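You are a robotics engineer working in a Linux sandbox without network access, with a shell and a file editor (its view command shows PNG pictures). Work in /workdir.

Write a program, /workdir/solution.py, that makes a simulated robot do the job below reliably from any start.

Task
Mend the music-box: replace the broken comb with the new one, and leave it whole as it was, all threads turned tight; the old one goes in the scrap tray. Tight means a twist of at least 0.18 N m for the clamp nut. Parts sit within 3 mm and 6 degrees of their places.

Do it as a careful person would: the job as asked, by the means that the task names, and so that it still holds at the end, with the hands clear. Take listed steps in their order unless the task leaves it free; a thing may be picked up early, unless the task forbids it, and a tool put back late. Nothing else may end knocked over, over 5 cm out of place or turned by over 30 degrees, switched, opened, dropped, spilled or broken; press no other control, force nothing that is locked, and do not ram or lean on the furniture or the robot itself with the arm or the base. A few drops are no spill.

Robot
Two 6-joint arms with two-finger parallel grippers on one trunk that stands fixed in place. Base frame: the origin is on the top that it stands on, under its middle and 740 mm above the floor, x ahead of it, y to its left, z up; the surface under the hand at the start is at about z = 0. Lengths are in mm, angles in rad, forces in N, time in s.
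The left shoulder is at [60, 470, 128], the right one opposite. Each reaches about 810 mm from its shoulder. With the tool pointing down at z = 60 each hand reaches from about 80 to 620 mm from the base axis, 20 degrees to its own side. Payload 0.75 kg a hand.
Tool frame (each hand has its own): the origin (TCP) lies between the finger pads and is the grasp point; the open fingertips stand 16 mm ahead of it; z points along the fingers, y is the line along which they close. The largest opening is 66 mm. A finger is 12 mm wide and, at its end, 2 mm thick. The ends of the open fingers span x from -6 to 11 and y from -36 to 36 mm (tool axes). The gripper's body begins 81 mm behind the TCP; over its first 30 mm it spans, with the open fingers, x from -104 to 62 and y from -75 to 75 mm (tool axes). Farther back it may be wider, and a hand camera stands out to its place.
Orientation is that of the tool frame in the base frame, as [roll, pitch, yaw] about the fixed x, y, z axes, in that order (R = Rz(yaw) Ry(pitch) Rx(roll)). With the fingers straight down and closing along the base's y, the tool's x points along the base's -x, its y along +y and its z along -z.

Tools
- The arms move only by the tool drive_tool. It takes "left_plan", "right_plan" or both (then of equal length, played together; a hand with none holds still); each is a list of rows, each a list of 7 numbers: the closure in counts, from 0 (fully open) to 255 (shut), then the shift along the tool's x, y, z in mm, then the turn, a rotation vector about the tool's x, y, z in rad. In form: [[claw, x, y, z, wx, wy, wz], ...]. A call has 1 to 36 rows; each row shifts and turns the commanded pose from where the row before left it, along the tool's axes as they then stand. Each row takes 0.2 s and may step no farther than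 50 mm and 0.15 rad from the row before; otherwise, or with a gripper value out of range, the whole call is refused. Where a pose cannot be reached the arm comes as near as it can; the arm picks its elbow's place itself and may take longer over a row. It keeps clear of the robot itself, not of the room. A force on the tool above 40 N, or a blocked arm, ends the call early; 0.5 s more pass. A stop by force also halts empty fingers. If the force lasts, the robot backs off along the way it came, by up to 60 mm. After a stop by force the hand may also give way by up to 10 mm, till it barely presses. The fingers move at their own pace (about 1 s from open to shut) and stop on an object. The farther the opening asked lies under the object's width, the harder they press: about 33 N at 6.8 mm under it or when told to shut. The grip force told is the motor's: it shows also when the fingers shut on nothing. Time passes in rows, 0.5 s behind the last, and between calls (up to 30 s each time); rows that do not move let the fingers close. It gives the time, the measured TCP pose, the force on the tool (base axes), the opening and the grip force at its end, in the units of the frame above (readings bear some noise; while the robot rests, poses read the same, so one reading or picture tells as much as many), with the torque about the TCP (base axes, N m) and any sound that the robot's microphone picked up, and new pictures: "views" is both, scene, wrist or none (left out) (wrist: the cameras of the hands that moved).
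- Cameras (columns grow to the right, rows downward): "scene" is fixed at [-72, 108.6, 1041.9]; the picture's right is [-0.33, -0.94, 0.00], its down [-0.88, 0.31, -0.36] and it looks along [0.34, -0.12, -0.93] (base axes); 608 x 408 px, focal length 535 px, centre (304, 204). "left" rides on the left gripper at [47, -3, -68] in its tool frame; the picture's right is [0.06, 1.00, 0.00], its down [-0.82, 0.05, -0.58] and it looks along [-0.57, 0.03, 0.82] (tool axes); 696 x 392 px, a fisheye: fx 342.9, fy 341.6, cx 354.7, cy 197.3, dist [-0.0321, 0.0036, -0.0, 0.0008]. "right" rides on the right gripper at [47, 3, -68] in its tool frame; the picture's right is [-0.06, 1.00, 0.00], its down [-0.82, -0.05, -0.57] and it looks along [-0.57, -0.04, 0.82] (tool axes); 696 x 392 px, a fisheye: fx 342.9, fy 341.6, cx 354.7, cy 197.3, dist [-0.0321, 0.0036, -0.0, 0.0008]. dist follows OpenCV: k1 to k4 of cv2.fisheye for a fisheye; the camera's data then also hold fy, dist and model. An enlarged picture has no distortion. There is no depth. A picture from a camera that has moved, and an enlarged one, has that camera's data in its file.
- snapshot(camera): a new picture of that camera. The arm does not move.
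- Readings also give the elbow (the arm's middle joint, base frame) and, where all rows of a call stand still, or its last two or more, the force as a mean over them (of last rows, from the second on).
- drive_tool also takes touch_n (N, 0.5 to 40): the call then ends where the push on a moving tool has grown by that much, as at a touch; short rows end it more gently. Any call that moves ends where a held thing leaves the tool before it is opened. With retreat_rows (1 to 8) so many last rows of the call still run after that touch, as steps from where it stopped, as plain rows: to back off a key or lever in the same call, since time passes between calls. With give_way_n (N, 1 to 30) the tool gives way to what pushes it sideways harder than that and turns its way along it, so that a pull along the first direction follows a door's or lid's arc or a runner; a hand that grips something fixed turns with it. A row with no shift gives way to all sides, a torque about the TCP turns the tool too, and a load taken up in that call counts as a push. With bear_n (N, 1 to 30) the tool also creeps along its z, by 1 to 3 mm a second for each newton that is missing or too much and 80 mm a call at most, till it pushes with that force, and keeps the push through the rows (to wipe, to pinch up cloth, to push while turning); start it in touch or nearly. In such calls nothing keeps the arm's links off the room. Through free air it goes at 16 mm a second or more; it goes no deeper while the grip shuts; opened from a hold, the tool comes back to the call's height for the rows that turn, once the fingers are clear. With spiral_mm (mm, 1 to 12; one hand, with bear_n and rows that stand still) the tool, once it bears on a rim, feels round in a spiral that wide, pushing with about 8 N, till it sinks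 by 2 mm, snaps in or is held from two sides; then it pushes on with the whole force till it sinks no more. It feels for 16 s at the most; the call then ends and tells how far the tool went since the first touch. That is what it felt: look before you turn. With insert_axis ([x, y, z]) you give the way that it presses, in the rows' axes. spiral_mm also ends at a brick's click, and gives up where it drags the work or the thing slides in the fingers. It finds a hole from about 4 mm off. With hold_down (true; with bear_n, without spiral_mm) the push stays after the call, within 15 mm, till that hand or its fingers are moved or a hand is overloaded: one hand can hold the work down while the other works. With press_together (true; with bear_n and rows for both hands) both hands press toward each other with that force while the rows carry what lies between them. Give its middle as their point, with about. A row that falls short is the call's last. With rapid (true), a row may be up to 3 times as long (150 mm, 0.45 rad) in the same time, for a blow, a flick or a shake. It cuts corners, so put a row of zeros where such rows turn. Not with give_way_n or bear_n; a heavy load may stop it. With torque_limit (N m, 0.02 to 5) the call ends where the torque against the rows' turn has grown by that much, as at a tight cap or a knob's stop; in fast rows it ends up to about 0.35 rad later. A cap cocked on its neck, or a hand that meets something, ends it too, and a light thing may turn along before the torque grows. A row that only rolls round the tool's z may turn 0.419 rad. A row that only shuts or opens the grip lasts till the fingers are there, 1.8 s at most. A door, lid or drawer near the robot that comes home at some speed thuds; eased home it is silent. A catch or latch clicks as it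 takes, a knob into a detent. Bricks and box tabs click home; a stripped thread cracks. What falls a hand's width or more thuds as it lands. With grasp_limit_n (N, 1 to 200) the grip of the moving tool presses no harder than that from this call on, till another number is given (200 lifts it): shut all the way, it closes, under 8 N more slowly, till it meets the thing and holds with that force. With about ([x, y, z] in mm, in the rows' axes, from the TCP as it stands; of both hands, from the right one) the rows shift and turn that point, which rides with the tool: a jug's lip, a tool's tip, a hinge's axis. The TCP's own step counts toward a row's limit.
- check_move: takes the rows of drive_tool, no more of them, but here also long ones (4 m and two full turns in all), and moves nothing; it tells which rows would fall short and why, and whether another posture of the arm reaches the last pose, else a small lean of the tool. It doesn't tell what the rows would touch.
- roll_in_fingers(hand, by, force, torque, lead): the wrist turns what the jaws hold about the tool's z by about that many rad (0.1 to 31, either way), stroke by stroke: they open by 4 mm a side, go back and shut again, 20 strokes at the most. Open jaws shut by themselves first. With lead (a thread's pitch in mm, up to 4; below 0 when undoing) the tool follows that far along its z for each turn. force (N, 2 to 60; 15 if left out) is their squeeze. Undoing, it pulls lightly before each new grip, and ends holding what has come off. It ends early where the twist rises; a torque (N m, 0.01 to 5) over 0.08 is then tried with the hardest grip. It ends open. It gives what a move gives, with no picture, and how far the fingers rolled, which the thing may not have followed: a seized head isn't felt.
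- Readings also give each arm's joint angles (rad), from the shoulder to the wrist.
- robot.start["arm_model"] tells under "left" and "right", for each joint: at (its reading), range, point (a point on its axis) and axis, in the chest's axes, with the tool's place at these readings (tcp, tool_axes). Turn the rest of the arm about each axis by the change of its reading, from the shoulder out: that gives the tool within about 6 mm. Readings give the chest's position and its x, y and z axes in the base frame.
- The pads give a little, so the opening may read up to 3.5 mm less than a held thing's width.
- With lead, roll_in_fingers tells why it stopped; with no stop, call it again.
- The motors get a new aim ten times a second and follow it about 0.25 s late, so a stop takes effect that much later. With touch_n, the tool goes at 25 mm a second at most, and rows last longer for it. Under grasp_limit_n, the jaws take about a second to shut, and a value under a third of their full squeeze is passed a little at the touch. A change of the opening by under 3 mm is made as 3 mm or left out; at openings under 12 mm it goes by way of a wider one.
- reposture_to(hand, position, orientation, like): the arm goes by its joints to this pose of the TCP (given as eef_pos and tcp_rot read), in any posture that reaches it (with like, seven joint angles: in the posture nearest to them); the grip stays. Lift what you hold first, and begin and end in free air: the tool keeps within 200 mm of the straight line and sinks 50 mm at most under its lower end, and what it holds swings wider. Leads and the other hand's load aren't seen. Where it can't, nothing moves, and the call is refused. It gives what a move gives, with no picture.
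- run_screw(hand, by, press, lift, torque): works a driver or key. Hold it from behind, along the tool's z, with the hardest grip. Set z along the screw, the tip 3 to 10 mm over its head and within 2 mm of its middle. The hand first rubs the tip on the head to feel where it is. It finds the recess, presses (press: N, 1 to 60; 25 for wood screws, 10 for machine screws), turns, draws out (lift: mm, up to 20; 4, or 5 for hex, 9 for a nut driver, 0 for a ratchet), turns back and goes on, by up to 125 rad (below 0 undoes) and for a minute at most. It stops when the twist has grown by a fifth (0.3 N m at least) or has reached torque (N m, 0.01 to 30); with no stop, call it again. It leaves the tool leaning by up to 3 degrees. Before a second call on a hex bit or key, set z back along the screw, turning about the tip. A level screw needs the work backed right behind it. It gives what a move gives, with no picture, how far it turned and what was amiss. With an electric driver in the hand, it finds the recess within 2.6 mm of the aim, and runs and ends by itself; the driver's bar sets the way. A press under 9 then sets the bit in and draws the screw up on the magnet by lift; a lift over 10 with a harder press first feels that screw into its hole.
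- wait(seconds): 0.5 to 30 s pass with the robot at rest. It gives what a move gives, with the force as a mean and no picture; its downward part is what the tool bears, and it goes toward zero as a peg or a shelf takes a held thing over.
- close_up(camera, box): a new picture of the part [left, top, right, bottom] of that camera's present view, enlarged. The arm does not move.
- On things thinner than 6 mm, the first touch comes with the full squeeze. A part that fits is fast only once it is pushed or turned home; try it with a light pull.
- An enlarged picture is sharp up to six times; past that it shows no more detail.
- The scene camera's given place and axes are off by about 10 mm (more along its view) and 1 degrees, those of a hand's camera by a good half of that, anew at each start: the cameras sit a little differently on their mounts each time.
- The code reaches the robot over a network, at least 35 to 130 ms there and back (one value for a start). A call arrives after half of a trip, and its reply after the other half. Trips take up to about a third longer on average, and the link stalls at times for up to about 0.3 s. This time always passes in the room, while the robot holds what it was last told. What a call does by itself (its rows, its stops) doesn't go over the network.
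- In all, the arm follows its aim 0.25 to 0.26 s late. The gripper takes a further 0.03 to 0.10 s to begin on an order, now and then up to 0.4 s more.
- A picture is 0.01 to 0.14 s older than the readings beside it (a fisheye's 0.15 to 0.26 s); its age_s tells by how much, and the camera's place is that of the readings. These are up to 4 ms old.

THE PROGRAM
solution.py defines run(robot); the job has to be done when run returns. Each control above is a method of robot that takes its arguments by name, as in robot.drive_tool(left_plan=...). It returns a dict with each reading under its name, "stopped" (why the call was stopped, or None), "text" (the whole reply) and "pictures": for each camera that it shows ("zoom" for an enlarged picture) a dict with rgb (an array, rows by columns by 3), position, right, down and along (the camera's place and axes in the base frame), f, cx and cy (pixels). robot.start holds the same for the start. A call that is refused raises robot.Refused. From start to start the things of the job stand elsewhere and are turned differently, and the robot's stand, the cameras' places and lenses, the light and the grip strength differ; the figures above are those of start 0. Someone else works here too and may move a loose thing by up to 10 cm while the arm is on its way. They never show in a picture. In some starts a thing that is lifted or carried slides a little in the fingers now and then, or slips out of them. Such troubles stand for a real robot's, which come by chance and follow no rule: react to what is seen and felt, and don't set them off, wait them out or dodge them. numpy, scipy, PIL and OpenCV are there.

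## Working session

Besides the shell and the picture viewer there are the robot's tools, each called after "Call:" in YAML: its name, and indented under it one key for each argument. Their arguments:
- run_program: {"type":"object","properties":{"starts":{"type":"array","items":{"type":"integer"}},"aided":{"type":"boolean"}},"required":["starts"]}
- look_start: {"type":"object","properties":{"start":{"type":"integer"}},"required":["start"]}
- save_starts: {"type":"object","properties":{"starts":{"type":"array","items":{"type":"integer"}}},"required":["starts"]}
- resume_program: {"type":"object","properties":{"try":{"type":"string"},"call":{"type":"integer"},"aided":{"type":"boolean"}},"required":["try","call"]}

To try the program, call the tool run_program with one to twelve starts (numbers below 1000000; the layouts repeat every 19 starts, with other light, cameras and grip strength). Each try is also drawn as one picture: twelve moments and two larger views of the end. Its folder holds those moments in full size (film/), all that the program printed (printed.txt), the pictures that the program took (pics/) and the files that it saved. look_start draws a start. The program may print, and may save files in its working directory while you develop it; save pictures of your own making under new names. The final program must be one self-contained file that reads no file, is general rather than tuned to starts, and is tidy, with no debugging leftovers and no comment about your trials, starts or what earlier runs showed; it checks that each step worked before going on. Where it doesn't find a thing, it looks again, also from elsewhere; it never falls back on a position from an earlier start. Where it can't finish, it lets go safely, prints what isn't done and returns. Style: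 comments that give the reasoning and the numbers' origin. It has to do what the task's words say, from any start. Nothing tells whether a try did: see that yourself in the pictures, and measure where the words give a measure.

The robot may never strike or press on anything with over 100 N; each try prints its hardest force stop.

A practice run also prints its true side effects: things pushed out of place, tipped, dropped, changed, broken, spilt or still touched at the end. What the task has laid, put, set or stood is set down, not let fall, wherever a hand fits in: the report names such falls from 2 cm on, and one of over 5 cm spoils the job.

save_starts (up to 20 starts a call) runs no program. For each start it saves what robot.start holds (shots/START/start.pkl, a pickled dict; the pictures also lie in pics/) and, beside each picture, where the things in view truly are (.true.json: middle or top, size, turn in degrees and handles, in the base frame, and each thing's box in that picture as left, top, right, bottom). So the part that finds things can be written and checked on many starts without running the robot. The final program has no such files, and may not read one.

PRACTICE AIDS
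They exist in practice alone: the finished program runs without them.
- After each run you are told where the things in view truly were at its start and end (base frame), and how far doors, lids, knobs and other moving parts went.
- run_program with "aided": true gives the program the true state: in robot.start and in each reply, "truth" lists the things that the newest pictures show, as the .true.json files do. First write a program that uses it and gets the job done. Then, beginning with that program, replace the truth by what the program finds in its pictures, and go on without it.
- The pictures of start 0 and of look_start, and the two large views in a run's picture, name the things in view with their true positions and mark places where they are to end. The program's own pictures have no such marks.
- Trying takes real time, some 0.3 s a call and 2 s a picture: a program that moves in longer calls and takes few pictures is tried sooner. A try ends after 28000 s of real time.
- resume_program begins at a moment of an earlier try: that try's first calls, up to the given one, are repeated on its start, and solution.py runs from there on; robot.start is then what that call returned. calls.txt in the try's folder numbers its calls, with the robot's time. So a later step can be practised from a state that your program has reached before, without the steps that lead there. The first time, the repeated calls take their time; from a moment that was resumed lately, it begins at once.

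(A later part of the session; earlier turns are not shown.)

```bash
cd /workdir && cat src/40_hand.py src/50_sight.py
```

```text
# ---------------------------------------------------------------- the arms

OPENING = 66.0
ROLL_LIMIT = 3.05
# The readings list seven joints, of which the third is a blank.
JOINTS = [0, 1, 3, 4, 5, 6]
# The joints stick within 5 to 14 mrad of their aim, the last one has play besides. Those that stand still while the
# hand goes down are shaken loose before a fine move, by these shares of a swing that dies away.
SHAKE = np.array([0.8, 0, 0, 1, 0, 1.7])
# How far each joint trails its aim while it moves (rad), from stepping it to and fro.
DRAG = np.array([0.0022, 0.012, 0.008, 0.0035, 0.005, 0.0015])
# A wall may stand this close beside a shoulder.
ELBOW_ROOM = 105.0


class Hand:
    """An arm with its gripper and camera. It takes and gives true poses, and allows for the readings' error."""

    def __init__(self, robot, side, readings):
        self.robot, self.side, self.readings = robot, side, readings
        self.sign = 1 if side == 'left' else -1
        arm = readings['arm_model'][side]
        chest = pose(np.transpose(readings['chest axes']), readings['chest position'])
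        self.joint_zero = np.array(arm['at'])[JOINTS]
        self.joint_points = apply(chest, arm['point'])[JOINTS]
        self.joint_axes = unit(np.array(arm['axis']) @ chest[:3, :3].T)[JOINTS]
        self.shoulder = self.joint_points[0, :2]
        # The camera's place on the gripper as the robot's description gives it; calibrate() refines it.
        s = self.sign
        axes = np.column_stack([[0.06 * s, 0.9982, 0], [-0.817, 0.049 * s, -0.5745], [-0.5735, 0.035 * s, 0.8185]])
        self.mount = pose(Rotation.from_matrix(axes).as_matrix(), [47, -2.8 * s, -68.1])
        self.error_turn, self.error_shift = np.eye(3), np.zeros(3)
        self.claw = 255 * (1 - self.gap / OPENING)
        self.anchored_at, self.calibrated = None, False
        # Where the arm has been told to be, and how far each joint trails that.
        self.aim, self.lag = self.read, np.zeros(6)

    def reading(self, name):
        return np.array(self.readings[f'{self.side}_{name}'])

    @property
    def gap(self):
        return float(self.reading('finger_gap'))

    @property
    def read(self):
        return pose(Rotation.from_euler('xyz', self.reading('tcp_rot')).as_matrix(), self.reading('eef_pos'))

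    def bearing(self, point):
        away = np.asarray(point)[:2] - self.shoulder
        return math.atan2(away[1], away[0])

    def distance(self, point):
        return np.linalg.norm(np.asarray(point)[:2] - self.shoulder)

    def error_at(self, point):
        """The readings' error sits mostly in the wrist, so it swings round the shoulder with the arm."""
        swing = turn([0, 0, self.bearing(point)])
        return swing @ self.error_turn @ swing.T, swing @ self.error_shift

    @property
    def tool(self):
        read = self.read
        rot, pos = self.error_at(read[:3, 3])
        return pose(rot @ read[:3, :3], read[:3, 3] + pos)

    place = tool

    def as_read(self, target):
        point = target[:3, 3]
        for _ in range(3):
            rot, pos = self.error_at(point)
            point = target[:3, 3] - pos
        return pose(rot.T @ target[:3, :3], point)

    def anchor(self, seen, known):
        """Learns the readings' error from a thing that shows at one pose and is known to be at another."""
        true, read = known @ inverse(seen) @ self.tool, self.read
        swing = turn([0, 0, self.bearing(read[:3, 3])])
        self.error_turn = swing.T @ true[:3, :3] @ read[:3, :3].T @ swing
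        self.error_shift = swing.T @ (true[:3, 3] - read[:3, 3])
        self.anchored_at = read

    def doubt(self):
        """How far the tool may be from where it is thought to be (mm, rad): this grows with the way since the last anchor."""
        if self.anchored_at is None:
            return 12.0, 0.06
        way = as_twist(inverse(self.anchored_at) @ self.read)
        way = np.linalg.norm(way[:3]) + 60 * np.linalg.norm(way[3:])
        return min(0.8 + 0.04 * way, 8.0), min(0.008 + 0.00015 * way, 0.035)

    def roll_for(self, target):
        """The last joint's angle at a downward pose: 0 with the camera on the shoulder's side."""
        return wrap(heading_of(target) - self.bearing(target[:3, 3]) - math.pi)

    @staticmethod
    def reach(height):
        """How far from its shoulder the arm can hold the fingers down: its joints' model, less 10 mm for sag and error."""
        return math.sqrt(595 ** 2 - (height + 72) ** 2)

    def overhang(self, point):
        """How far the elbow stands out beside the shoulder. It is 85 mm thick, and both links are 303 mm long."""
        distance, height = self.distance(point), point[2] + 72
        rise = math.atan2(height, distance) + math.acos(min(math.hypot(distance, height) / 606, 1))
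        return (85 - 303 * math.cos(rise)) * abs(math.sin(self.bearing(point)))

    def within_reach(self, target):
        """The nearest pose that the arm reaches. Above the work it also keeps its elbow in."""
        away = target[:2, 3] - self.shoulder
        while target[2, 3] > 110 and self.overhang(target[:3, 3]) > ELBOW_ROOM:
            target = shift(*5 * unit(away)) @ target
        return shift(*unit(away) * min(0, self.reach(target[2, 3]) - np.linalg.norm(away))) @ target

    def strain(self, target):
        """Under 1 if the arm can work at a pose and 40 mm over it; the less, the easier."""
        # What counts is the wrist, 185 mm behind the TCP.
        over, roll = apply(target, [0, 0, -185]) + [0, 0, 40 - 185], self.roll_for(target)
        # By check_move the gripper meets the arm's foot 125 mm from the shoulder, and at 175 mm when it stands across.
        nearest = 140 + min(70 * abs(math.sin(roll)), 50)
        return max(self.distance(over) / self.reach(over[2]), nearest / self.distance(over),
                   min(self.overhang(over) / ELBOW_ROOM, 0.98), abs(roll) / (ROLL_LIMIT - 0.25))

    def jacobian(self):
        """How the tool shifts and turns (base axes) with each joint."""
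        link, columns = np.eye(4), []
        changes = self.reading('joint angles')[JOINTS] - self.joint_zero
        for point, axis, change in zip(self.joint_points, self.joint_axes, changes):
            along = link[:3, :3] @ axis
            columns.append(np.r_[np.cross(along, self.read[:3, 3] - apply(link, point)), along])
            link = link @ shift(*point) @ pose(turn(axis * change)) @ shift(*-point)
        return np.transpose(columns)

    def call(self, control, **arguments):
        reply = getattr(self.robot, control)(**arguments)
        self.readings.update(reply)
        if reply.get('stopped') or 'bear_n' in arguments:
            # These set the aim back to where the arm is.
            self.aim, self.lag = self.read, np.zeros(6)
        return reply

    def play(self, rows, **options):
        for row in rows:
            self.aim = self.aim @ twist(row[1:])
        return self.call('drive_tool', **{f'{self.side}_plan': rows}, **options)['stopped']

    def rows(self, poses, step, turn_step):
        """Rows of drive_tool that lead from the present reading through these poses, also given as read."""
        rows, here = [], self.read
        for there in poses:
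            whole = inverse(here) @ there
            rotation = turn_vector(whole)
            n = max(1, math.ceil(max(np.linalg.norm(whole[:3, 3]) / step, np.linalg.norm(rotation) / turn_step)))
            rows += [[round(self.claw), *map(float, turn(-rotation * k / n) @ whole[:3, 3] / n), *map(float, rotation / n)]
                     for k in range(n)]
            here = there
        return rows

    def drive(self, poses, step=30.0, turn_step=0.12, **options):
        """Goes through poses given as read. Returns why it was stopped, or None."""
        start, rows = self.read, self.rows(poses, step, turn_step)
        for first in range(0, len(rows), 36):
            stopped = self.play(rows[first:first + 36], **options)
            if stopped:
                return stopped
        for here, there in zip([start] + poses, poses):
            self.lag = np.clip(self.lag + self.joint_change(here, there), -DRAG, DRAG)
        return None

    def glide(self, poses, *steps):
        """A move through free air. Where it ends, the joints trail their aim by their drag alone."""
        stopped = self.drive(poses, *steps)
        self.aim = self.with_joints(self.read, self.lag)
        return stopped

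    def relax(self):
        """Takes back what the arm was told and has not done. It then neither pushes nor creeps on."""
        self.drive([self.read @ inverse(self.aim) @ self.read])
        self.lag = np.zeros(6)

    def joint_change(self, here, there):
        return np.linalg.solve(self.jacobian(), np.r_[there[:3, 3] - here[:3, 3], turn_vector(there[:3, :3] @ here[:3, :3].T)])

    def with_joints(self, place, change):
        motion = self.jacobian() @ change
        return pose(turn(motion[3:]) @ place[:3, :3], place[:3, 3] + motion[:3])

    def creep(self, target, **options):
        """A short straight move. Joints that turn back are first led through their drag, or the hand would stray by 4 mm."""
        start, end = self.read, self.as_read(target)
        change = self.joint_change(start, end)
        lead = np.where(np.abs(change) > 0.0015, DRAG * np.sign(change) - self.lag, 0)
        return self.drive([self.with_joints(start, lead), self.with_joints(end, lead)], **options)

    def nudge(self, x=0.0, y=0.0, z=0.0, **options):
        return self.drive([shift(x, y, z) @ self.read], **options)

    def way_to(self, target):
        """Poses along a long straight move. The hand rolls the way that keeps its last joint in range."""
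        start = self.tool
        roll = self.roll_for(target) - self.roll_for(start) + wrap(self.bearing(target[:3, 3]) - self.bearing(start[:3, 3]))
        lean = turn_vector(turn([0, 0, -roll]) @ target[:3, :3] @ start[:3, :3].T)
        n = max(1, math.ceil(max(abs(roll) / 0.11, np.linalg.norm(target[:2, 3] - start[:2, 3]) / 20)))
        return [pose(turn([0, 0, roll * k]) @ turn(lean * k) @ start[:3, :3], (1 - k) * start[:3, 3] + k * target[:3, 3])
                for k in np.arange(n + 1) / n]

    def approach(self, target, gain=1.0):
        """A fine move in free air, good to about half a millimetre: comes down on the target from 16 mm above."""
        end = self.read @ twist(gain * as_twist(inverse(self.read) @ self.as_read(target)))
        heights = (16, 16, 13, 10, 7.5, 5.5, 4, 2.5, 1.5, 0.5)
        swings = np.geomspace(0.026, 0.007, len(heights)) * (-1) ** np.arange(len(heights))
        path = [shift(z=z) @ self.with_joints(end, a * SHAKE) for z, a in zip(heights, swings)]
        return self.glide(path + [end])

    def roll(self, angle, rise=0.0, step=0.4, **options):
        """Turns about the fingers' axis, anticlockwise as seen from above."""
        n = max(1, math.ceil(abs(angle) / step))
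        return self.play([[round(self.claw), 0, 0, -rise / n, 0, 0, -angle / n]] * n, **options)

    def feel_down(self):
        """Bears lightly on what is under the load and feels round in a spiral till it sinks."""
        self.play([[round(self.claw), 0, 0, 0, 0, 0, 0]] * 2, bear_n=4, spiral_mm=3)

    def open_to(self, gap, **options):
        self.claw = 255 * (1 - gap / OPENING)
        self.drive([self.read], **options)

    def look(self):
        """A new picture from the hand's camera. Pictures come 0.2 s late, so the arm settles first."""
        self.call('wait', seconds=0.5)
        return View(self.call('snapshot', camera=self.side)['pictures'][self.side], self.tool @ self.mount)

    def without_fingers(self, view):
        view = view.copy()
        for sign in (-1, 1):
            a, b, c, d, e = view.seen(self.tool, finger_corners(self.gap, sign))
            # From their roots the fingers run on to the picture's side and bottom.
            far = view.picture['cx'] + sign * 400
            view.cover(np.array([a, b, c, d, e, 3 * e - 2 * d, [far, 500], [far, a[1] - 8], a + [sign * 40, -8]]), 3)
        return view

    def calibrate(self):
        """Finds where the camera sits from the outline of the fingers at two openings."""
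        sightings = []
        for gap in (24.0, 50.0):
            self.open_to(gap)
            view, edges = View(self.look().picture, np.eye(4)), finger_edges(self.gap).moved(inverse(self.mount))
            sightings.append((view, lambda eye, edges=edges: edges))
        # Cameras sit off by about 3 mm across their view, 7 mm along it and a third of a degree.
        starts = search(*sightings[-1], np.eye(4), lattice((12, 12, 21), (1.5, 1.5, 3)), span=5)
        best = max((fit(sightings, np.eye(4), [3, 3, 7] + [0.006] * 3, start=start) for _, start in starts), key=lambda f: f.score)
        if best.share > 0.6:
            self.mount, self.calibrated = self.mount @ inverse(best.place), True


# ---------------------------------------------------------------- keeping track of the things

class Trouble(Exception):
    """A step did not work out."""


# The part of the table that the arms serve, as its middle and its reach along x and y.
TABLE_MIDDLE, TABLE_REACH = np.array([300.0, 0.0, 0.0]), (220, 520)
# Right fits find 60 to 95 % of a thing's edges, wrong ones under half. Glare and shade can cost a right one more,
# so less will do where the thing shows just where it was expected.
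SURE, LIKELY = 0.55, 0.4
WIDE = (8, 6, 4, 3, 2, 1.5)


def best_of(fits):
    return max(fits, key=lambda f: f.score)


def laid_flat(place, height):
    return flat(*place[:2, 3], heading_of(place), height)


def facing_as_before(thing, place):
    """A nut that lies flat looks the same all round, and the bar from both ends. They keep the heading that is nearest to their last."""
    turned = wrap(heading_of(thing.place) - heading_of(place))
    if not thing.swing:
        return place @ flat(0, 0, turned)
    return place @ flat(0, 0, math.pi) if isinstance(thing, Bar) and abs(turned) > math.pi / 2 else place


class World:
    """What is known of the things, and the ways to look at them."""

    def __init__(self, robot):
        readings = dict(robot.start)
        self.left, self.right = self.hands = [Hand(robot, side, readings) for side in ('left', 'right')]
        self.box, self.tray = Box(), Tray()
        self.old, self.new = Comb('broken comb', LESS_RED | DARKER), Comb('new comb', WARMER | DARKER)
        self.bar, self.nuts = Bar(), [Nut(-1), Nut(1)]
        self.things = [self.box, self.tray, self.old, self.new, self.bar, *self.nuts]
        for part in (self.old, self.bar, *self.nuts):
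            part.give(self.box, part.seat)

    def model(self, thing):
        return model_of(thing, self.things)

    def load(self, hand):
        return next((thing for thing in self.things if thing.holder is hand), None)

    def check_hold(self, hand):
        part = self.load(hand)
        if part and hand.gap < part.width - 6:
            part.give(None)
            part.lost_by = hand
            raise Trouble(f'the {part.name} has slipped out of the {hand.side} hand')

    def sweep(self, view, thing, centre, reach, headings, step, doubt):
        """Fits of a thing at the likeliest places in a wide area, best first."""
        sightings = [(view, self.model(thing))]
        starts = scan(*sightings[0], centre, reach, headings, step, most=6)
        # A wrist that is tilted against its readings shows a tall thing askew, so edges are also sought farther off.
        fits = [best_of(fit(sightings, start, doubt, first + WIDE) for first in ((), (16, 12))) for _, start in starts]
        return sorted(fits, key=lambda f: -f.score)

    def without_others(self, view, thing):
        """Masks the other things on the table, whose many edges could pass for this one's."""
        for other in self.things:
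            if other is not thing and other.known and other.holder is None:
                view = view.without(other.place, other.bulk)
        return view

    def hints(self, thing):
        """Where on the table the scene camera may be showing a thing, best first. These places are some 20 mm off."""
        view = self.without_others(View(self.left.call('snapshot', camera='scene')['pictures']['scene']), thing)
        fits = self.sweep(view, thing, TABLE_MIDDLE, TABLE_REACH, np.radians(range(0, 360, 6)), 3.0, [20, 20, 8, 0.015, 0.015, 0.1])
        return [laid_flat(f.place, 0) for f in fits if f.score > LIKELY]

    def fit_around(self, view, thing, guess, doubt, reach, pivot=(0, 0, 0)):
        """The best fit from the last known place, or from the likeliest places within reach of it."""
        reaches = WIDE
        if isinstance(thing, Nut) and np.linalg.norm(view.eye(thing.place)) < 130:
            # This close a nut's knurls are 3 px deep, and its rim is their mean.
            view, reaches = view.copy().smooth(2.0), (8, 6, 5, 5)
        sightings = [(view, self.model(thing))]
        step = max(1.0, max(reach) / 6)
        starts = [start for _, start in search(*sightings[0], thing.place, lattice(reach, [step] * 3), span=2.5, most=2)]
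        return best_of(fit(sightings, guess, doubt, reaches, start, pivot) for start in [thing.place, *starts])

    def look(self, hand):
        """A picture from a hand's camera, with the fingers and their load masked. Measures how the load sits in them."""
        whole = hand.look()
        view, part = hand.without_fingers(whole), self.load(hand)
        if part is None:
            return view
        self.check_hold(hand)
        # A nut stands out in front of the fingers.
        shown = whole if isinstance(part, Nut) else view
        guess, pivot = hand.tool @ part.as_gripped, apply(inverse(part.local), [0, 0, TIP - 5])
        best = self.fit_around(shown, part, guess, part.play, (0, 0, 0), pivot)
        if best.score < SURE + 0.1:
            slid = self.fit_around(shown, part, part.place, part.play + part.slide, (6, 6, 6), pivot)
            if slid.score > max(best.score + 0.1, LIKELY):
                best, part.as_gripped = slid, inverse(hand.tool) @ slid.place
        self.note(hand, 'held', part, best)
        if best.score > LIKELY:
            part.place = best.place
        return view.without(part.place, [shrunk(block, -1.5) for block in part.blocks])

    def see(self, hand, thing):
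        """Measures where a thing is in a new picture from that hand. Tells whether it was found."""
        view = self.look(hand)
        if thing.holder is None:
            return self.see_standing(hand, thing, view)
        return self.see_standing(hand, thing.holder, view) and self.see_resting(hand, thing, view)

    def see_resting(self, hand, part, view):
        """Fits a part on the box or in the tray."""
        level = tilt_of(part.local) < 0.01
        if part.on_studs:
            # The studs leave it half a millimetre of play, but it may be stuck anywhere up their length.
            tilt = 0.002 if isinstance(part, Nut) else 0.03
            guess = self.box.place @ shift(z=part.raised) @ part.seat
            best = self.fit_around(view, part, guess, [0.3, 0.3, 4, tilt, tilt, 0.007], (0, 0, 12))
        else:
            doubt = [3, 3, 0.1, 0.002, 0.002, 0.05] if level else [3, 3, 2, 0.04, 0.04, 0.05]
            best = self.fit_around(view, part, part.place, doubt, (12, 12, 0))
        self.note(hand, 'part', part, best)
        if best.score < LIKELY:
            return False
        height = part.local[2, 3]
        part.place = facing_as_before(part, best.place)
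        if part.seated or level and not part.on_studs:
            part.local = laid_flat(part.local, part.seat[2, 3] if part.seated else height)
        return True

    def see_standing(self, hand, thing, view):
        """Fits a thing on the table, first where it is expected and then all round there.

        It stands level and at a known height, which tells the readings' error in tilt and height.
        """
        guess = thing.place
        far, askew = hand.doubt()
        best, needed = Fit(guess), SURE
        if hand.anchored_at is not None:
            pivot = apply(inverse(guess), hand.tool[:3, 3])
            best = self.fit_around(view, thing, guess, [far] * 3 + [askew, askew, askew + 0.01], [2 * far, 2 * far, far], pivot)
            if thing.seen_by is hand and np.linalg.norm(apply(best.place, pivot) - hand.tool[:3, 3]) < 2 * far:
                needed = LIKELY
        if best.score < SURE + 0.1 or thing.seen_by is not hand:
            wide = self.sweep(view, thing, guess[:3, 3], 130, thing.headings(), 3.0, [20, 20, 12, askew, askew, 0.1])[0]
            # A corner or two can be fitted in many ways, so it takes a good part of a thing to show that it has moved.
            part_seen = wide.count / len(self.model(thing)(view.eye(wide.place)))
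            if wide.score > max(best.score + 0.03, SURE) and wide.score * part_seen > 0.22:
                best = wide
        self.note(hand, 'see', thing, best)
        if best.score < needed or tilt_of(best.place) > 0.2:
            return False
        seen = facing_as_before(thing, best.place)
        rot, turned = levelling(seen), wrap(heading_of(guess) - heading_of(seen))
        if hand.anchored_at is None and abs(turned) < 0.15:
            # The scene camera's headings are good to a degree or two, better than those of a wrist.
            rot = turn([0, 0, turned]) @ rot
        tcp = hand.tool[:3, 3]
        known = shift(*tcp) @ pose(rot) @ shift(*-tcp) @ seen
        if abs(known[2, 3] - guess[2, 3]) > 2 * far + 6:
            return False
        known[2, 3] = guess[2, 3]
        hand.anchor(seen, known)
        view.camera = hand.tool @ hand.mount
        thing.place, thing.seen_by = known, hand
        return True
```

```bash
cd /workdir && cat src/60_handling.py
```

```text
# ---------------------------------------------------------------- getting about, taking and putting

# From this height of the TCP a hand's camera takes in most of the box.
OVERVIEW = 200.0
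ASIDES = ((0, 0), (0, 70), (0, -70), (-70, 0))
# The corners of the fingertips when they are open for a part.
TIP_SPOTS = np.array([[x, y, TIP] for x in (-8, 12) for y in (-24, 0, 24)], float)


# The lowest corners of the gripper's body.
BODY_SPOTS = np.array([[x, y, -81] for x in (-104, -20, 62) for y in (-75, 0, 75)], float)


def underside(part, pitch=20.0):
    """Points on a part's lower faces, that far apart at the most."""
    def spread(a, b):
        return np.linspace(a, b, math.ceil((b - a) / pitch) + 1)
    return np.array([[x, y, block[4]] for block in part.blocks for x in spread(*block[:2]) for y in spread(*block[2:4])])


def open_fingers(width):
    """Points on the fingers when they are open for a part of that width."""
    root, tip = FINGER[0], FINGER[1]
    return np.array([[x, side * (width / 2 + 5.5 + y), z] for k in (0, 0.15, 0.3, 0.6, 1) for _, back, z in [tip + k * (root - tip)]
                     for x in (-2 - 12 * k, 3, 9 + 6 * k) for y in (0, back) for side in (-1, 1)])


class Handling(World):
    """The moves that every step is made of."""

    # Room under a hand on its way: this allows for the arm's sag and for a comb that droops.
    clearance = 18.0

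    def obstacles(self, points, but):
        """For each block of the other things: the height of its top, and how far the points are beside it (or within it)."""
        for thing in self.things:
            if thing is not but and thing.known:
                x, y, _ = apply(inverse(thing.place), points).T
                for x0, x1, y0, y1, _, top in thing.bulk:
                    dx, dy = np.maximum(x0 - x, x - x1), np.maximum(y0 - y, y - y1)
                    beside = np.where((dx > 0) & (dy > 0), np.hypot(dx, dy), np.maximum(dx, dy))
                    yield apply(thing.place, np.column_stack([x.clip(x0, x1), y.clip(y0, y1), 0 * x + top]))[:, 2], beside

    def floor_under(self, points, but=None, margin=30.0):
        """The height of what stands under or near each point. The margin covers the readings' error."""
        return functools.reduce(np.maximum, (top * (beside < margin) for top, beside in self.obstacles(points, but)), np.zeros(len(points)))

    def room(self, part, grip):
        """How much room the open fingers have round a part, up to 5 mm."""
        points = apply(part.tool_at(grip), open_fingers(part.width_at(grip)))
        if points[:, 2].min() < -1:
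            return -20.0
        return min(5.0, *(np.maximum(beside, 3 * (points[:, 2] - top + 1)).min() for top, beside in self.obstacles(points, part)))

    def travel(self, hand, target):
        """Goes to a pose, with the other hand out of the way."""
        for other in self.hands:
            if other is not hand:
                self.rest(other)
        self.go(hand, target)

    def go(self, hand, target):
        """Goes to a pose over whatever lies between. A load is carried slowly and no higher than it must be."""
        part = self.load(hand)
        spots = np.concatenate([TIP_SPOTS, BODY_SPOTS] + ([apply(part.local, underside(part))] if part else []))
        way = hand.way_to(target)
        ends = way[0][2, 3], target[2, 3]
        heights = []
        for place in way:
            points = apply(place, spots)
            needed = place[2, 3] + (self.floor_under(points, part) + self.clearance - points[:, 2]).max()
            heights.append(max(needed, max(ends) if part is None else min(ends)))
        heights = [max(heights[max(k - 1, 0):k + 2]) for k in range(len(way))]
        way = [shift(z=z - place[2, 3]) @ place for z, place in zip(heights, way)] + [target]
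        way = [hand.as_read(hand.within_reach(place)) for place in (way if part else way[:-2:2] + way[-2:])]
        stopped = hand.glide(way, *((21.0, 0.115) if part else (45.0, 0.14)))
        self.check_hold(hand)
        if stopped:
            # Whatever it met, it gets off it upward and keeps higher from now on.
            self.clearance += 10
            hand.nudge(z=40, step=8)
            raise Trouble(f'the {hand.side} arm was stopped on its way')

    def rest(self, hand):
        """Takes a hand out to its own side, clear of the other arm and of the scene camera's view."""
        target = downward([360, hand.shoulder[1], 250], math.pi)
        if np.linalg.norm(hand.read[:3, 3] - target[:3, 3]) > 40:
            self.go(hand, target)

    def hover_over(self, hand, point, heading, aside=(0, 0), height=OVERVIEW):
        """The fingers leave the view clear from under the camera to 80 mm behind the TCP."""
        target = shift(*aside) @ downward([*point[:2], height], heading) @ shift(25)
        # The leaflet stands at the back of the table.
        target[0, 3] = np.clip(target[0, 3], 150, 400)
        self.travel(hand, target)

    def find(self, hand, thing):
        """Sees a thing from where the hand is, or else from above and from round about."""
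        if self.see(hand, thing):
            return
        heading = heading_of(hand.tool)
        for aside in ASIDES:
            self.hover_over(hand, thing.place[:3, 3], heading, aside)
            if self.see(hand, thing):
                return
        thing.lost_by = hand
        raise Trouble(f'the {thing.name} is not where it was')

    def lookouts(self, thing):
        """Takes a hand to one place after another from where a thing may show, and gives that hand and the place.

        First comes where the thing last was, then where the scene camera hints at it, and then the whole table.
        """
        if thing.lost_by:
            hand, last = thing.lost_by, laid_flat(thing.place, 0)
            hand.open_to(OPENING)
            heading = heading_of(hand.tool)
            for aside in ASIDES:
                self.hover_over(hand, last[:3, 3], heading, aside)
                yield hand, last
        for hand in self.hands:
            self.rest(hand)
        hints = self.hints(thing)[:3]
        everywhere = [flat(x, y, math.pi / 2) for y in (-400, -250, -100, 100, 250, 400) for x in (220, 400)]
        for guess, aside in [(hint, aside) for aside in ASIDES[:3] for hint in hints] + [(spot, (0, 0)) for spot in everywhere]:
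            hand = min(self.hands, key=lambda h: h.distance(guess[:3, 3]))
            # The picture is widest across the camera's side.
            across = min((guess @ downward([0, 0, 0], end * math.pi / 2) for end in (-1, 1)), key=lambda tool: abs(hand.roll_for(tool)))
            self.hover_over(hand, guess[:3, 3], heading_of(across), aside)
            yield hand, guess

    def locate(self, thing):
        """Finds a thing that stands on the table."""
        last = thing.local
        for hand, guess in self.lookouts(thing):
            thing.local, thing.seen_by = guess, None
            if self.see_standing(hand, thing, self.without_others(self.look(hand), thing)):
                thing.lost_by = None
                return
            thing.local = last
        raise Trouble(f'the {thing.name} is nowhere to be seen')

    def retrieve(self, part):
        """Finds a part that has got away. What looks like it from above is then looked at from close by."""
        part.give(None)
        part.seen_by, tried = None, []
        for hand, last in self.lookouts(part):
            found = self.fallen(hand, part, last[:3, 3], 120, 2.0, tried)
            if found:
                middle = found[2][:3, 3]
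                tried.append(middle)
                height = max(middle[2] + (70 if isinstance(part, Nut) else 110), self.floor_under(middle[None], part, 60)[0] + 45)
                self.hover_over(hand, middle, heading_of(hand.tool), height=height)
                found = self.fallen(hand, part, middle, 20, 1.0)
            if found and found[0] > SURE:
                self.settle(part, *found[1:])
                part.seen_by, part.lost_by = hand, None
                return
        raise Trouble(f'the {part.name} is nowhere to be seen')

    def fallen(self, hand, part, point, reach, step, but=()):
        """The likeliest way in which a part lies near a point, by a new picture: its score, posture and place, or None."""
        view = self.look(hand)
        near = [thing for thing in (self.box, self.tray) if np.linalg.norm(thing.place[:2, 3] - point[:2]) < 260]
        any(self.see_standing(hand, thing, view) for thing in near)
        for other in self.things:
            if other is not part and other.known and type(other) is type(part):
                view = view.without(other.place, other.blocks)
        found = []
        for posture in part.postures:
            part.lie(posture)
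            for height in (2, 25, 45, 62) if self.box in near else (2,):
                fits = self.sweep(view, part, [*point[:2], height], reach, part.headings(), step, [10, 10, 8, 0.1, 0.1, 0.1])
                found += [(f.score, posture, f.place) for f in fits if f.score > LIKELY and self.can_lie(part, f.place)
                          and all(np.linalg.norm(f.place[:2, 3] - other[:2]) > 15 for other in but)]
        found.sort(key=lambda f: -f[0])
        self.note(hand, 'fallen', part, found)
        return found[0] if found else None

    def can_lie(self, part, place):
        """Whether a part at this place is neither in the air nor within something."""
        points = apply(place, underside(part, 5))
        over = points[:, 2] - self.floor_under(points, part, 1)
        return over.min() < 12 and np.median(over) > -12

    def settle(self, part, posture, place):
        """Works out what a part that was seen at this place lies on."""
        part.lie(posture)
        place = facing_as_before(part, place)
        floors = self.floor_under(apply(place, underside(part, 5)), part, 1)
        height = floors[floors < place[2, 3] + 6].max(initial=0)
        level = tilt_of(place) < (0.15 if isinstance(part, Nut) else 0.07) and abs(place[2, 3] - height) < 6
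        if level:
            place = laid_flat(place, height)
        if level and not height:
            part.give(None, place)
        else:
            holder = min((self.box, self.tray), key=lambda thing: np.linalg.norm((thing.place - place)[:2, 3]) - 50 * (thing is self.box))
            part.give(holder, inverse(holder.place) @ place)

    def line_up(self, hand, thing, aim, miss, rounds=6):
        """Brings the hand to the pose aim(), looking at the thing after each move, till miss() is under 1 or the rounds are up."""
        for _ in range(12):
            self.find(hand, thing)
            target = aim()
            if hand.strain(target) > 1.06:
                raise Trouble(f"the {thing.name} is out of the {hand.side} hand's reach")
            off = as_twist(inverse(target) @ hand.tool)
            if np.linalg.norm(off[:2]) > 20 or abs(off[2]) > 50 or abs(off[5]) > 0.2:
                self.travel(hand, shift(z=30) @ target)
                continue
            rounds -= 1
            # The demands ease as the rounds go by.
            if miss(off) < 1 + 0.1 * (5 - rounds) or rounds < 0:
                return
            # Each approach scatters anew, so a small error is only made up in part.
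            hand.approach(target, 1.0 if np.linalg.norm(off[:3]) > 3 else 0.7)
        raise Trouble(f'the {hand.side} hand does not get to the {thing.name}')

    def reach_for(self, hand, part, grip):
        """Puts the open fingers round a part."""
        part.width = part.width_at(grip)
        hand.open_to(part.width + 11)
        first_look = part.tool_at(grip)
        if part.on_studs and not isinstance(part, Nut):
            # Seen along its length the box only tells where it is by its end, so the first look is from out there.
            first_look = first_look @ shift(120 - abs(grip[0, 3]))
        if np.linalg.norm((first_look - hand.tool)[:2, 3]) > 40 or part.holder is None:
            height = OVERVIEW if part.holder else 100 if isinstance(part, Nut) else 150
            self.travel(hand, shift(z=height - first_look[2, 3]) @ first_look)
        # A comb's ledge is come at from outside.
        outside = shift(6 if isinstance(part, Comb) else 0)
        askew = 0.3 if not part.swing else 0.06 if isinstance(part, Nut) else 0.015
        self.line_up(hand, part, lambda: shift(z=15) @ part.tool_at(grip) @ outside,
                     lambda off: np.abs(off / [1.5, 1.0, 4, 0.02, 0.02, askew]).max())
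        if isinstance(part, Comb):
            self.nestle(hand, part, grip)
            return
        for gain in (1.0, 0.6):
            high = (hand.tool - part.tool_at(grip))[2, 3]
            if high > 1.2:
                hand.nudge(z=-gain * high, step=3)
        self.note(hand, 'down', part, as_twist(inverse(part.tool_at(grip)) @ hand.tool))

    def nestle(self, hand, comb, grip):
        """Slides a finger's flank up to the teeth's plate. The tips stay off the table: touching, they would jam."""
        hand.creep(comb.place @ grip @ shift(5, 0, -2.5), step=3)
        for attempt in range(4):
            if not self.see(hand, comb):
                raise Trouble(f'the {comb.name} does not show between the fingers')
            off = as_twist(inverse(comb.place @ grip) @ hand.tool)
            self.note(hand, 'nestle', comb, off)
            if attempt and off[0] < 0.7 and abs(off[1]) < 2.2 and -1.3 < off[2] < 0.9:
                return
            hand.creep(comb.place @ grip @ shift(-1.5), step=2)

    def shut_on(self, hand, part, grip):
        """Grips a part, and measures how it sits in the fingers."""
        hand.open_to(0)
        gap = hand.gap
        if abs(gap - part.width) > 2.5:
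            self.let_go(hand, part)
            raise Trouble(f'the jaws shut to {gap:.1f} mm on the {part.name}')
        # A part that is pushed against the studs would jam on them.
        hand.relax()
        part.give(hand)
        if isinstance(part, Nut):
            # The jaws centre a nut and square it up.
            part.local = shift(z=part.local[2, 3] - inverse(grip)[2, 3]) @ inverse(grip)
        part.as_gripped = part.local
        self.look(hand)

    def take(self, hand, part, grip):
        """Picks a part up, clear of the studs. A comb that hangs badly is put back while it is still low."""
        self.reach_for(hand, part, grip)
        holder, place = part.holder, part.place
        height = max(STUD_TOP + 8 - place[2, 3], 16) if holder is self.box else 16
        self.shut_on(hand, part, grip)
        self.lift(hand, 12)
        self.look(hand)
        # A comb that is pinched on its ledge hangs within a degree or two, and the jaws read within 0.7 mm.
        askew = np.abs(turn_vector(part.local @ grip))
        if isinstance(part, Comb) and (max(askew[1:]) > 0.055 or abs(hand.gap - part.width) > 0.85):
            self.set_down(hand, place, holder)
            raise Trouble(f'the {part.name} does not hang well in the fingers')
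        self.lift(hand, height - 12)
        if height > 16:
            self.look(hand)

    def lift(self, hand, height):
        hand.creep(shift(z=height) @ hand.tool, step=2.5)
        self.check_hold(hand)

    def let_go(self, hand, part):
        """Opens the jaws and takes them up and away."""
        hand.open_to(part.width + 12)
        hand.creep(hand.tool @ shift(3 if isinstance(part, Comb) else 0, 0, -6), step=3)
        hand.nudge(z=26, step=9)

    def foot(self, hand):
        """The height of the load's underside where the fingers hold it."""
        part = self.load(hand)
        return apply(part.place, apply(inverse(part.local), [0, 0, TIP]) * [1, 1, 0])[2]

    def lower(self, hand, height):
        """Goes down till the load's foot is at that height, or meets something. Tells whether it met something."""
        for _ in range(3):
            way = self.foot(hand) - height
            if way < 0.6:
                break
            # 6 N lie just over what the joints' friction adds to the reading during a steady descent.
            stopped = hand.nudge(z=-way, step=1.0, touch_n=6.0)
            self.check_hold(hand)
            if stopped:
                return True
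        return False

    def set_down(self, hand, place, holder=None):
        """Lowers the load from just above onto its place, and lets go."""
        part = self.load(hand)
        for _ in range(3):
            # The joints' friction can pass for a touch; a real one comes at about the right height.
            self.lower(hand, place[2, 3] - 15)
            if self.foot(hand) < place[2, 3] + 5:
                break
        self.note(hand, 'set down', part, np.array([self.foot(hand) - place[2, 3]]))
        lies = laid_flat(part.place, place[2, 3])
        part.give(holder)
        part.place, part.seen_by = lies, hand
        self.let_go(hand, part)

    def ways(self, part, places):
        """The hands and grips that serve a part at all these places, easiest first."""
        options = [(max(hand.strain(place @ grip) for place in places), hand, grip) for hand in self.hands for grip in part.grips]
        return [(hand, grip) for strain, hand, grip in sorted(options, key=lambda option: option[0]) if strain < 1]

    def ways_out(self, part):
        """The hands and grips that can take a part from where it lies. Room for the fingers counts more than ease."""
        options = [(hand.strain(part.tool_at(grip)), self.room(part, grip), hand, grip) for hand in self.hands for grip in part.holds()]
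        options = sorted((option for option in options if option[0] < 1.05), key=lambda o: o[0] + (o[0] > 1) - o[1] / 5)
        return [(hand, grip) for _, room, hand, grip in options if room > options[0][1] - 2]

    def is_bare(self, points, but, margin):
        """Whether a hand can work low over these points. The trunk, the arms' feet and the leaflet stand round the table."""
        return (np.hypot(*points[:, :2].T).min() > 110 and points[:, 0].max() < 420 and np.abs(points[:, 1]).max() < 540
                and min(hand.distance(point) for hand in self.hands for point in points) > 130
                and np.all(self.floor_under(points, but, margin) <= np.maximum(points[:, 2] - 15, 0)))

    def free_spot(self, part, ways, suits=None):
        """The nearest place on the bare table that suits and to which one of these hands and grips can take a part, with that way."""
        now = part.place
        spots = [flat(x, y, heading_of(now) + turned) for x in range(110, 331, 20) for y in range(-440, 441, 20)
                 for turned in np.radians(range(-180, 180, 20))]
        spots.sort(key=lambda spot: np.linalg.norm((spot - now)[:2, 3]) + 60 * abs(wrap(heading_of(spot) - heading_of(now))))
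        outline = np.concatenate([underside(part), *(apply(grip, TIP_SPOTS) for grip in part.grips)])
        for margin, ease in ((40, 0.92), (25, 0.97)):
            for spot in spots:
                points, tcps = apply(spot, outline), apply(spot, [grip[:3, 3] for grip in part.grips])
                # The gripper reaches 105 mm from the TCP, and must keep off the trunk, the arms' feet and the leaflet.
                if np.hypot(*tcps[:, :2].T).min() < 175 or tcps[:, 0].max() > 315 or points[:, 0].max() > 350:
                    continue
                if min(hand.distance(tcp) for hand in self.hands for tcp in tcps) < 200 or self.floor_under(points, part, margin).any():
                    continue
                able = next(((hand, grip) for hand, grip in ways if hand.strain(spot @ grip) < ease), None)
                if able and (suits is None or suits(spot, ease)):
                    return spot, *able
        raise Trouble(f'there is no room to put the {part.name} down')

    def put_at(self, hand, spot):
        part = self.load(hand)
        self.travel(hand, shift(z=22) @ spot @ inverse(part.local))
        self.set_down(hand, spot)
        if isinstance(part, Nut):
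            # It may have toppled.
            part.lost_by = hand
            self.retrieve(part)
        else:
            self.find(hand, part)

    def shift_to(self, part, suits):
        spot, hand, grip = self.free_spot(part, self.ways_out(part), suits)
        self.take(hand, part, grip)
        self.put_at(hand, spot)

    def lay_aside(self, part, onward):
        """Puts a part on the table, at a spot from which it can be taken to one of the onward places."""
        self.shift_to(part, lambda spot, ease: any(
            hand.strain(spot @ grip) < ease for place in onward for hand, grip in self.ways(part, [spot, place])))

    def turner(self, nut, spot, ease=1.0):
        """The hand that has reach and room to give a nut at this spot a quarter turn, or None.

        The hand slants across its arm. Slanting along it, the wrist would straighten and flip over.
        """
        first = spot @ nut.turning_grip()
        tools = [first, first @ twist([0, 0, 0, 0, -math.pi / 2, 0])]
        if self.is_bare(np.concatenate([apply(tool, BODY_SPOTS) for tool in tools]), nut, 15):
            for hand in self.hands:
                if 0.9 < abs(hand.roll_for(first)) < 2.0 and max(map(hand.strain, tools)) < ease:
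                    return hand
        return None

    def stand_up(self, nut):
        """Turns a fallen nut upright on the table, a quarter turn at a time."""
        for _ in range(6):
            if not nut.posture:
                return
            if nut.posture == 2 and nut.holder is None:
                # On its face it can be taken from any side.
                nut.local = max((nut.local @ flat(0, 0, turned) for turned in np.radians(range(0, 360, 20))),
                                key=lambda spot: self.turner(nut, spot) is not None)
            hand = nut.holder is None and self.turner(nut, nut.place)
            if not hand:
                self.shift_to(nut, lambda spot, ease: self.turner(nut, spot, ease - 0.05))
                continue
            spot, shape = nut.place, nut.shape
            self.take(hand, nut, nut.turning_grip())
            nut.lie(nut.posture - 1)
            nut.local = nut.as_gripped = nut.local @ shape @ inverse(nut.shape)
            self.put_at(hand, spot)
        raise Trouble(f'the {nut.name} does not stand upright')

    def bring(self, part, places):
        """Takes a part in a hand and grip that serve for one of these places; if none does, by way of the table."""
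        def options():
            if not part.swing:
                part.local = part.local @ flat(0, 0, heading_of(places[0]) - heading_of(part.place))
            return [(hand, grip, place) for place in places for hand, grip in self.ways(part, [part.place, place]) if self.room(part, grip) > -1]
        if not options() or isinstance(part, Nut) and tilt_of(part.local) > 0.1:
            self.lay_aside(part, places)
        if not options() or part.posture:
            raise Trouble(f'the {part.name} cannot be taken as it lies')
        hand, grip, place = min(options(), key=lambda o: max(o[0].strain(o[2] @ o[1]), o[0].strain(part.place @ o[1])))
        self.take(hand, part, grip)
        return hand, grip, place

    def free_hands(self):
        """Sets down what a hand still holds, and gets empty fingers clear of what they were at."""
        for hand in self.hands:
            part = self.load(hand)
            if part:
                grip = inverse(part.local)
                self.put_at(hand, self.free_spot(part, [(hand, grip)])[0])
            elif hand.tool[2, 3] < 120:
                hand.open_to(36)
                hand.nudge(z=30, step=6)

    def recover(self):
        self.free_hands()
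        for thing in self.things:
            if thing.lost_by:
                (self.retrieve if isinstance(thing, Part) else self.locate)(thing)
```

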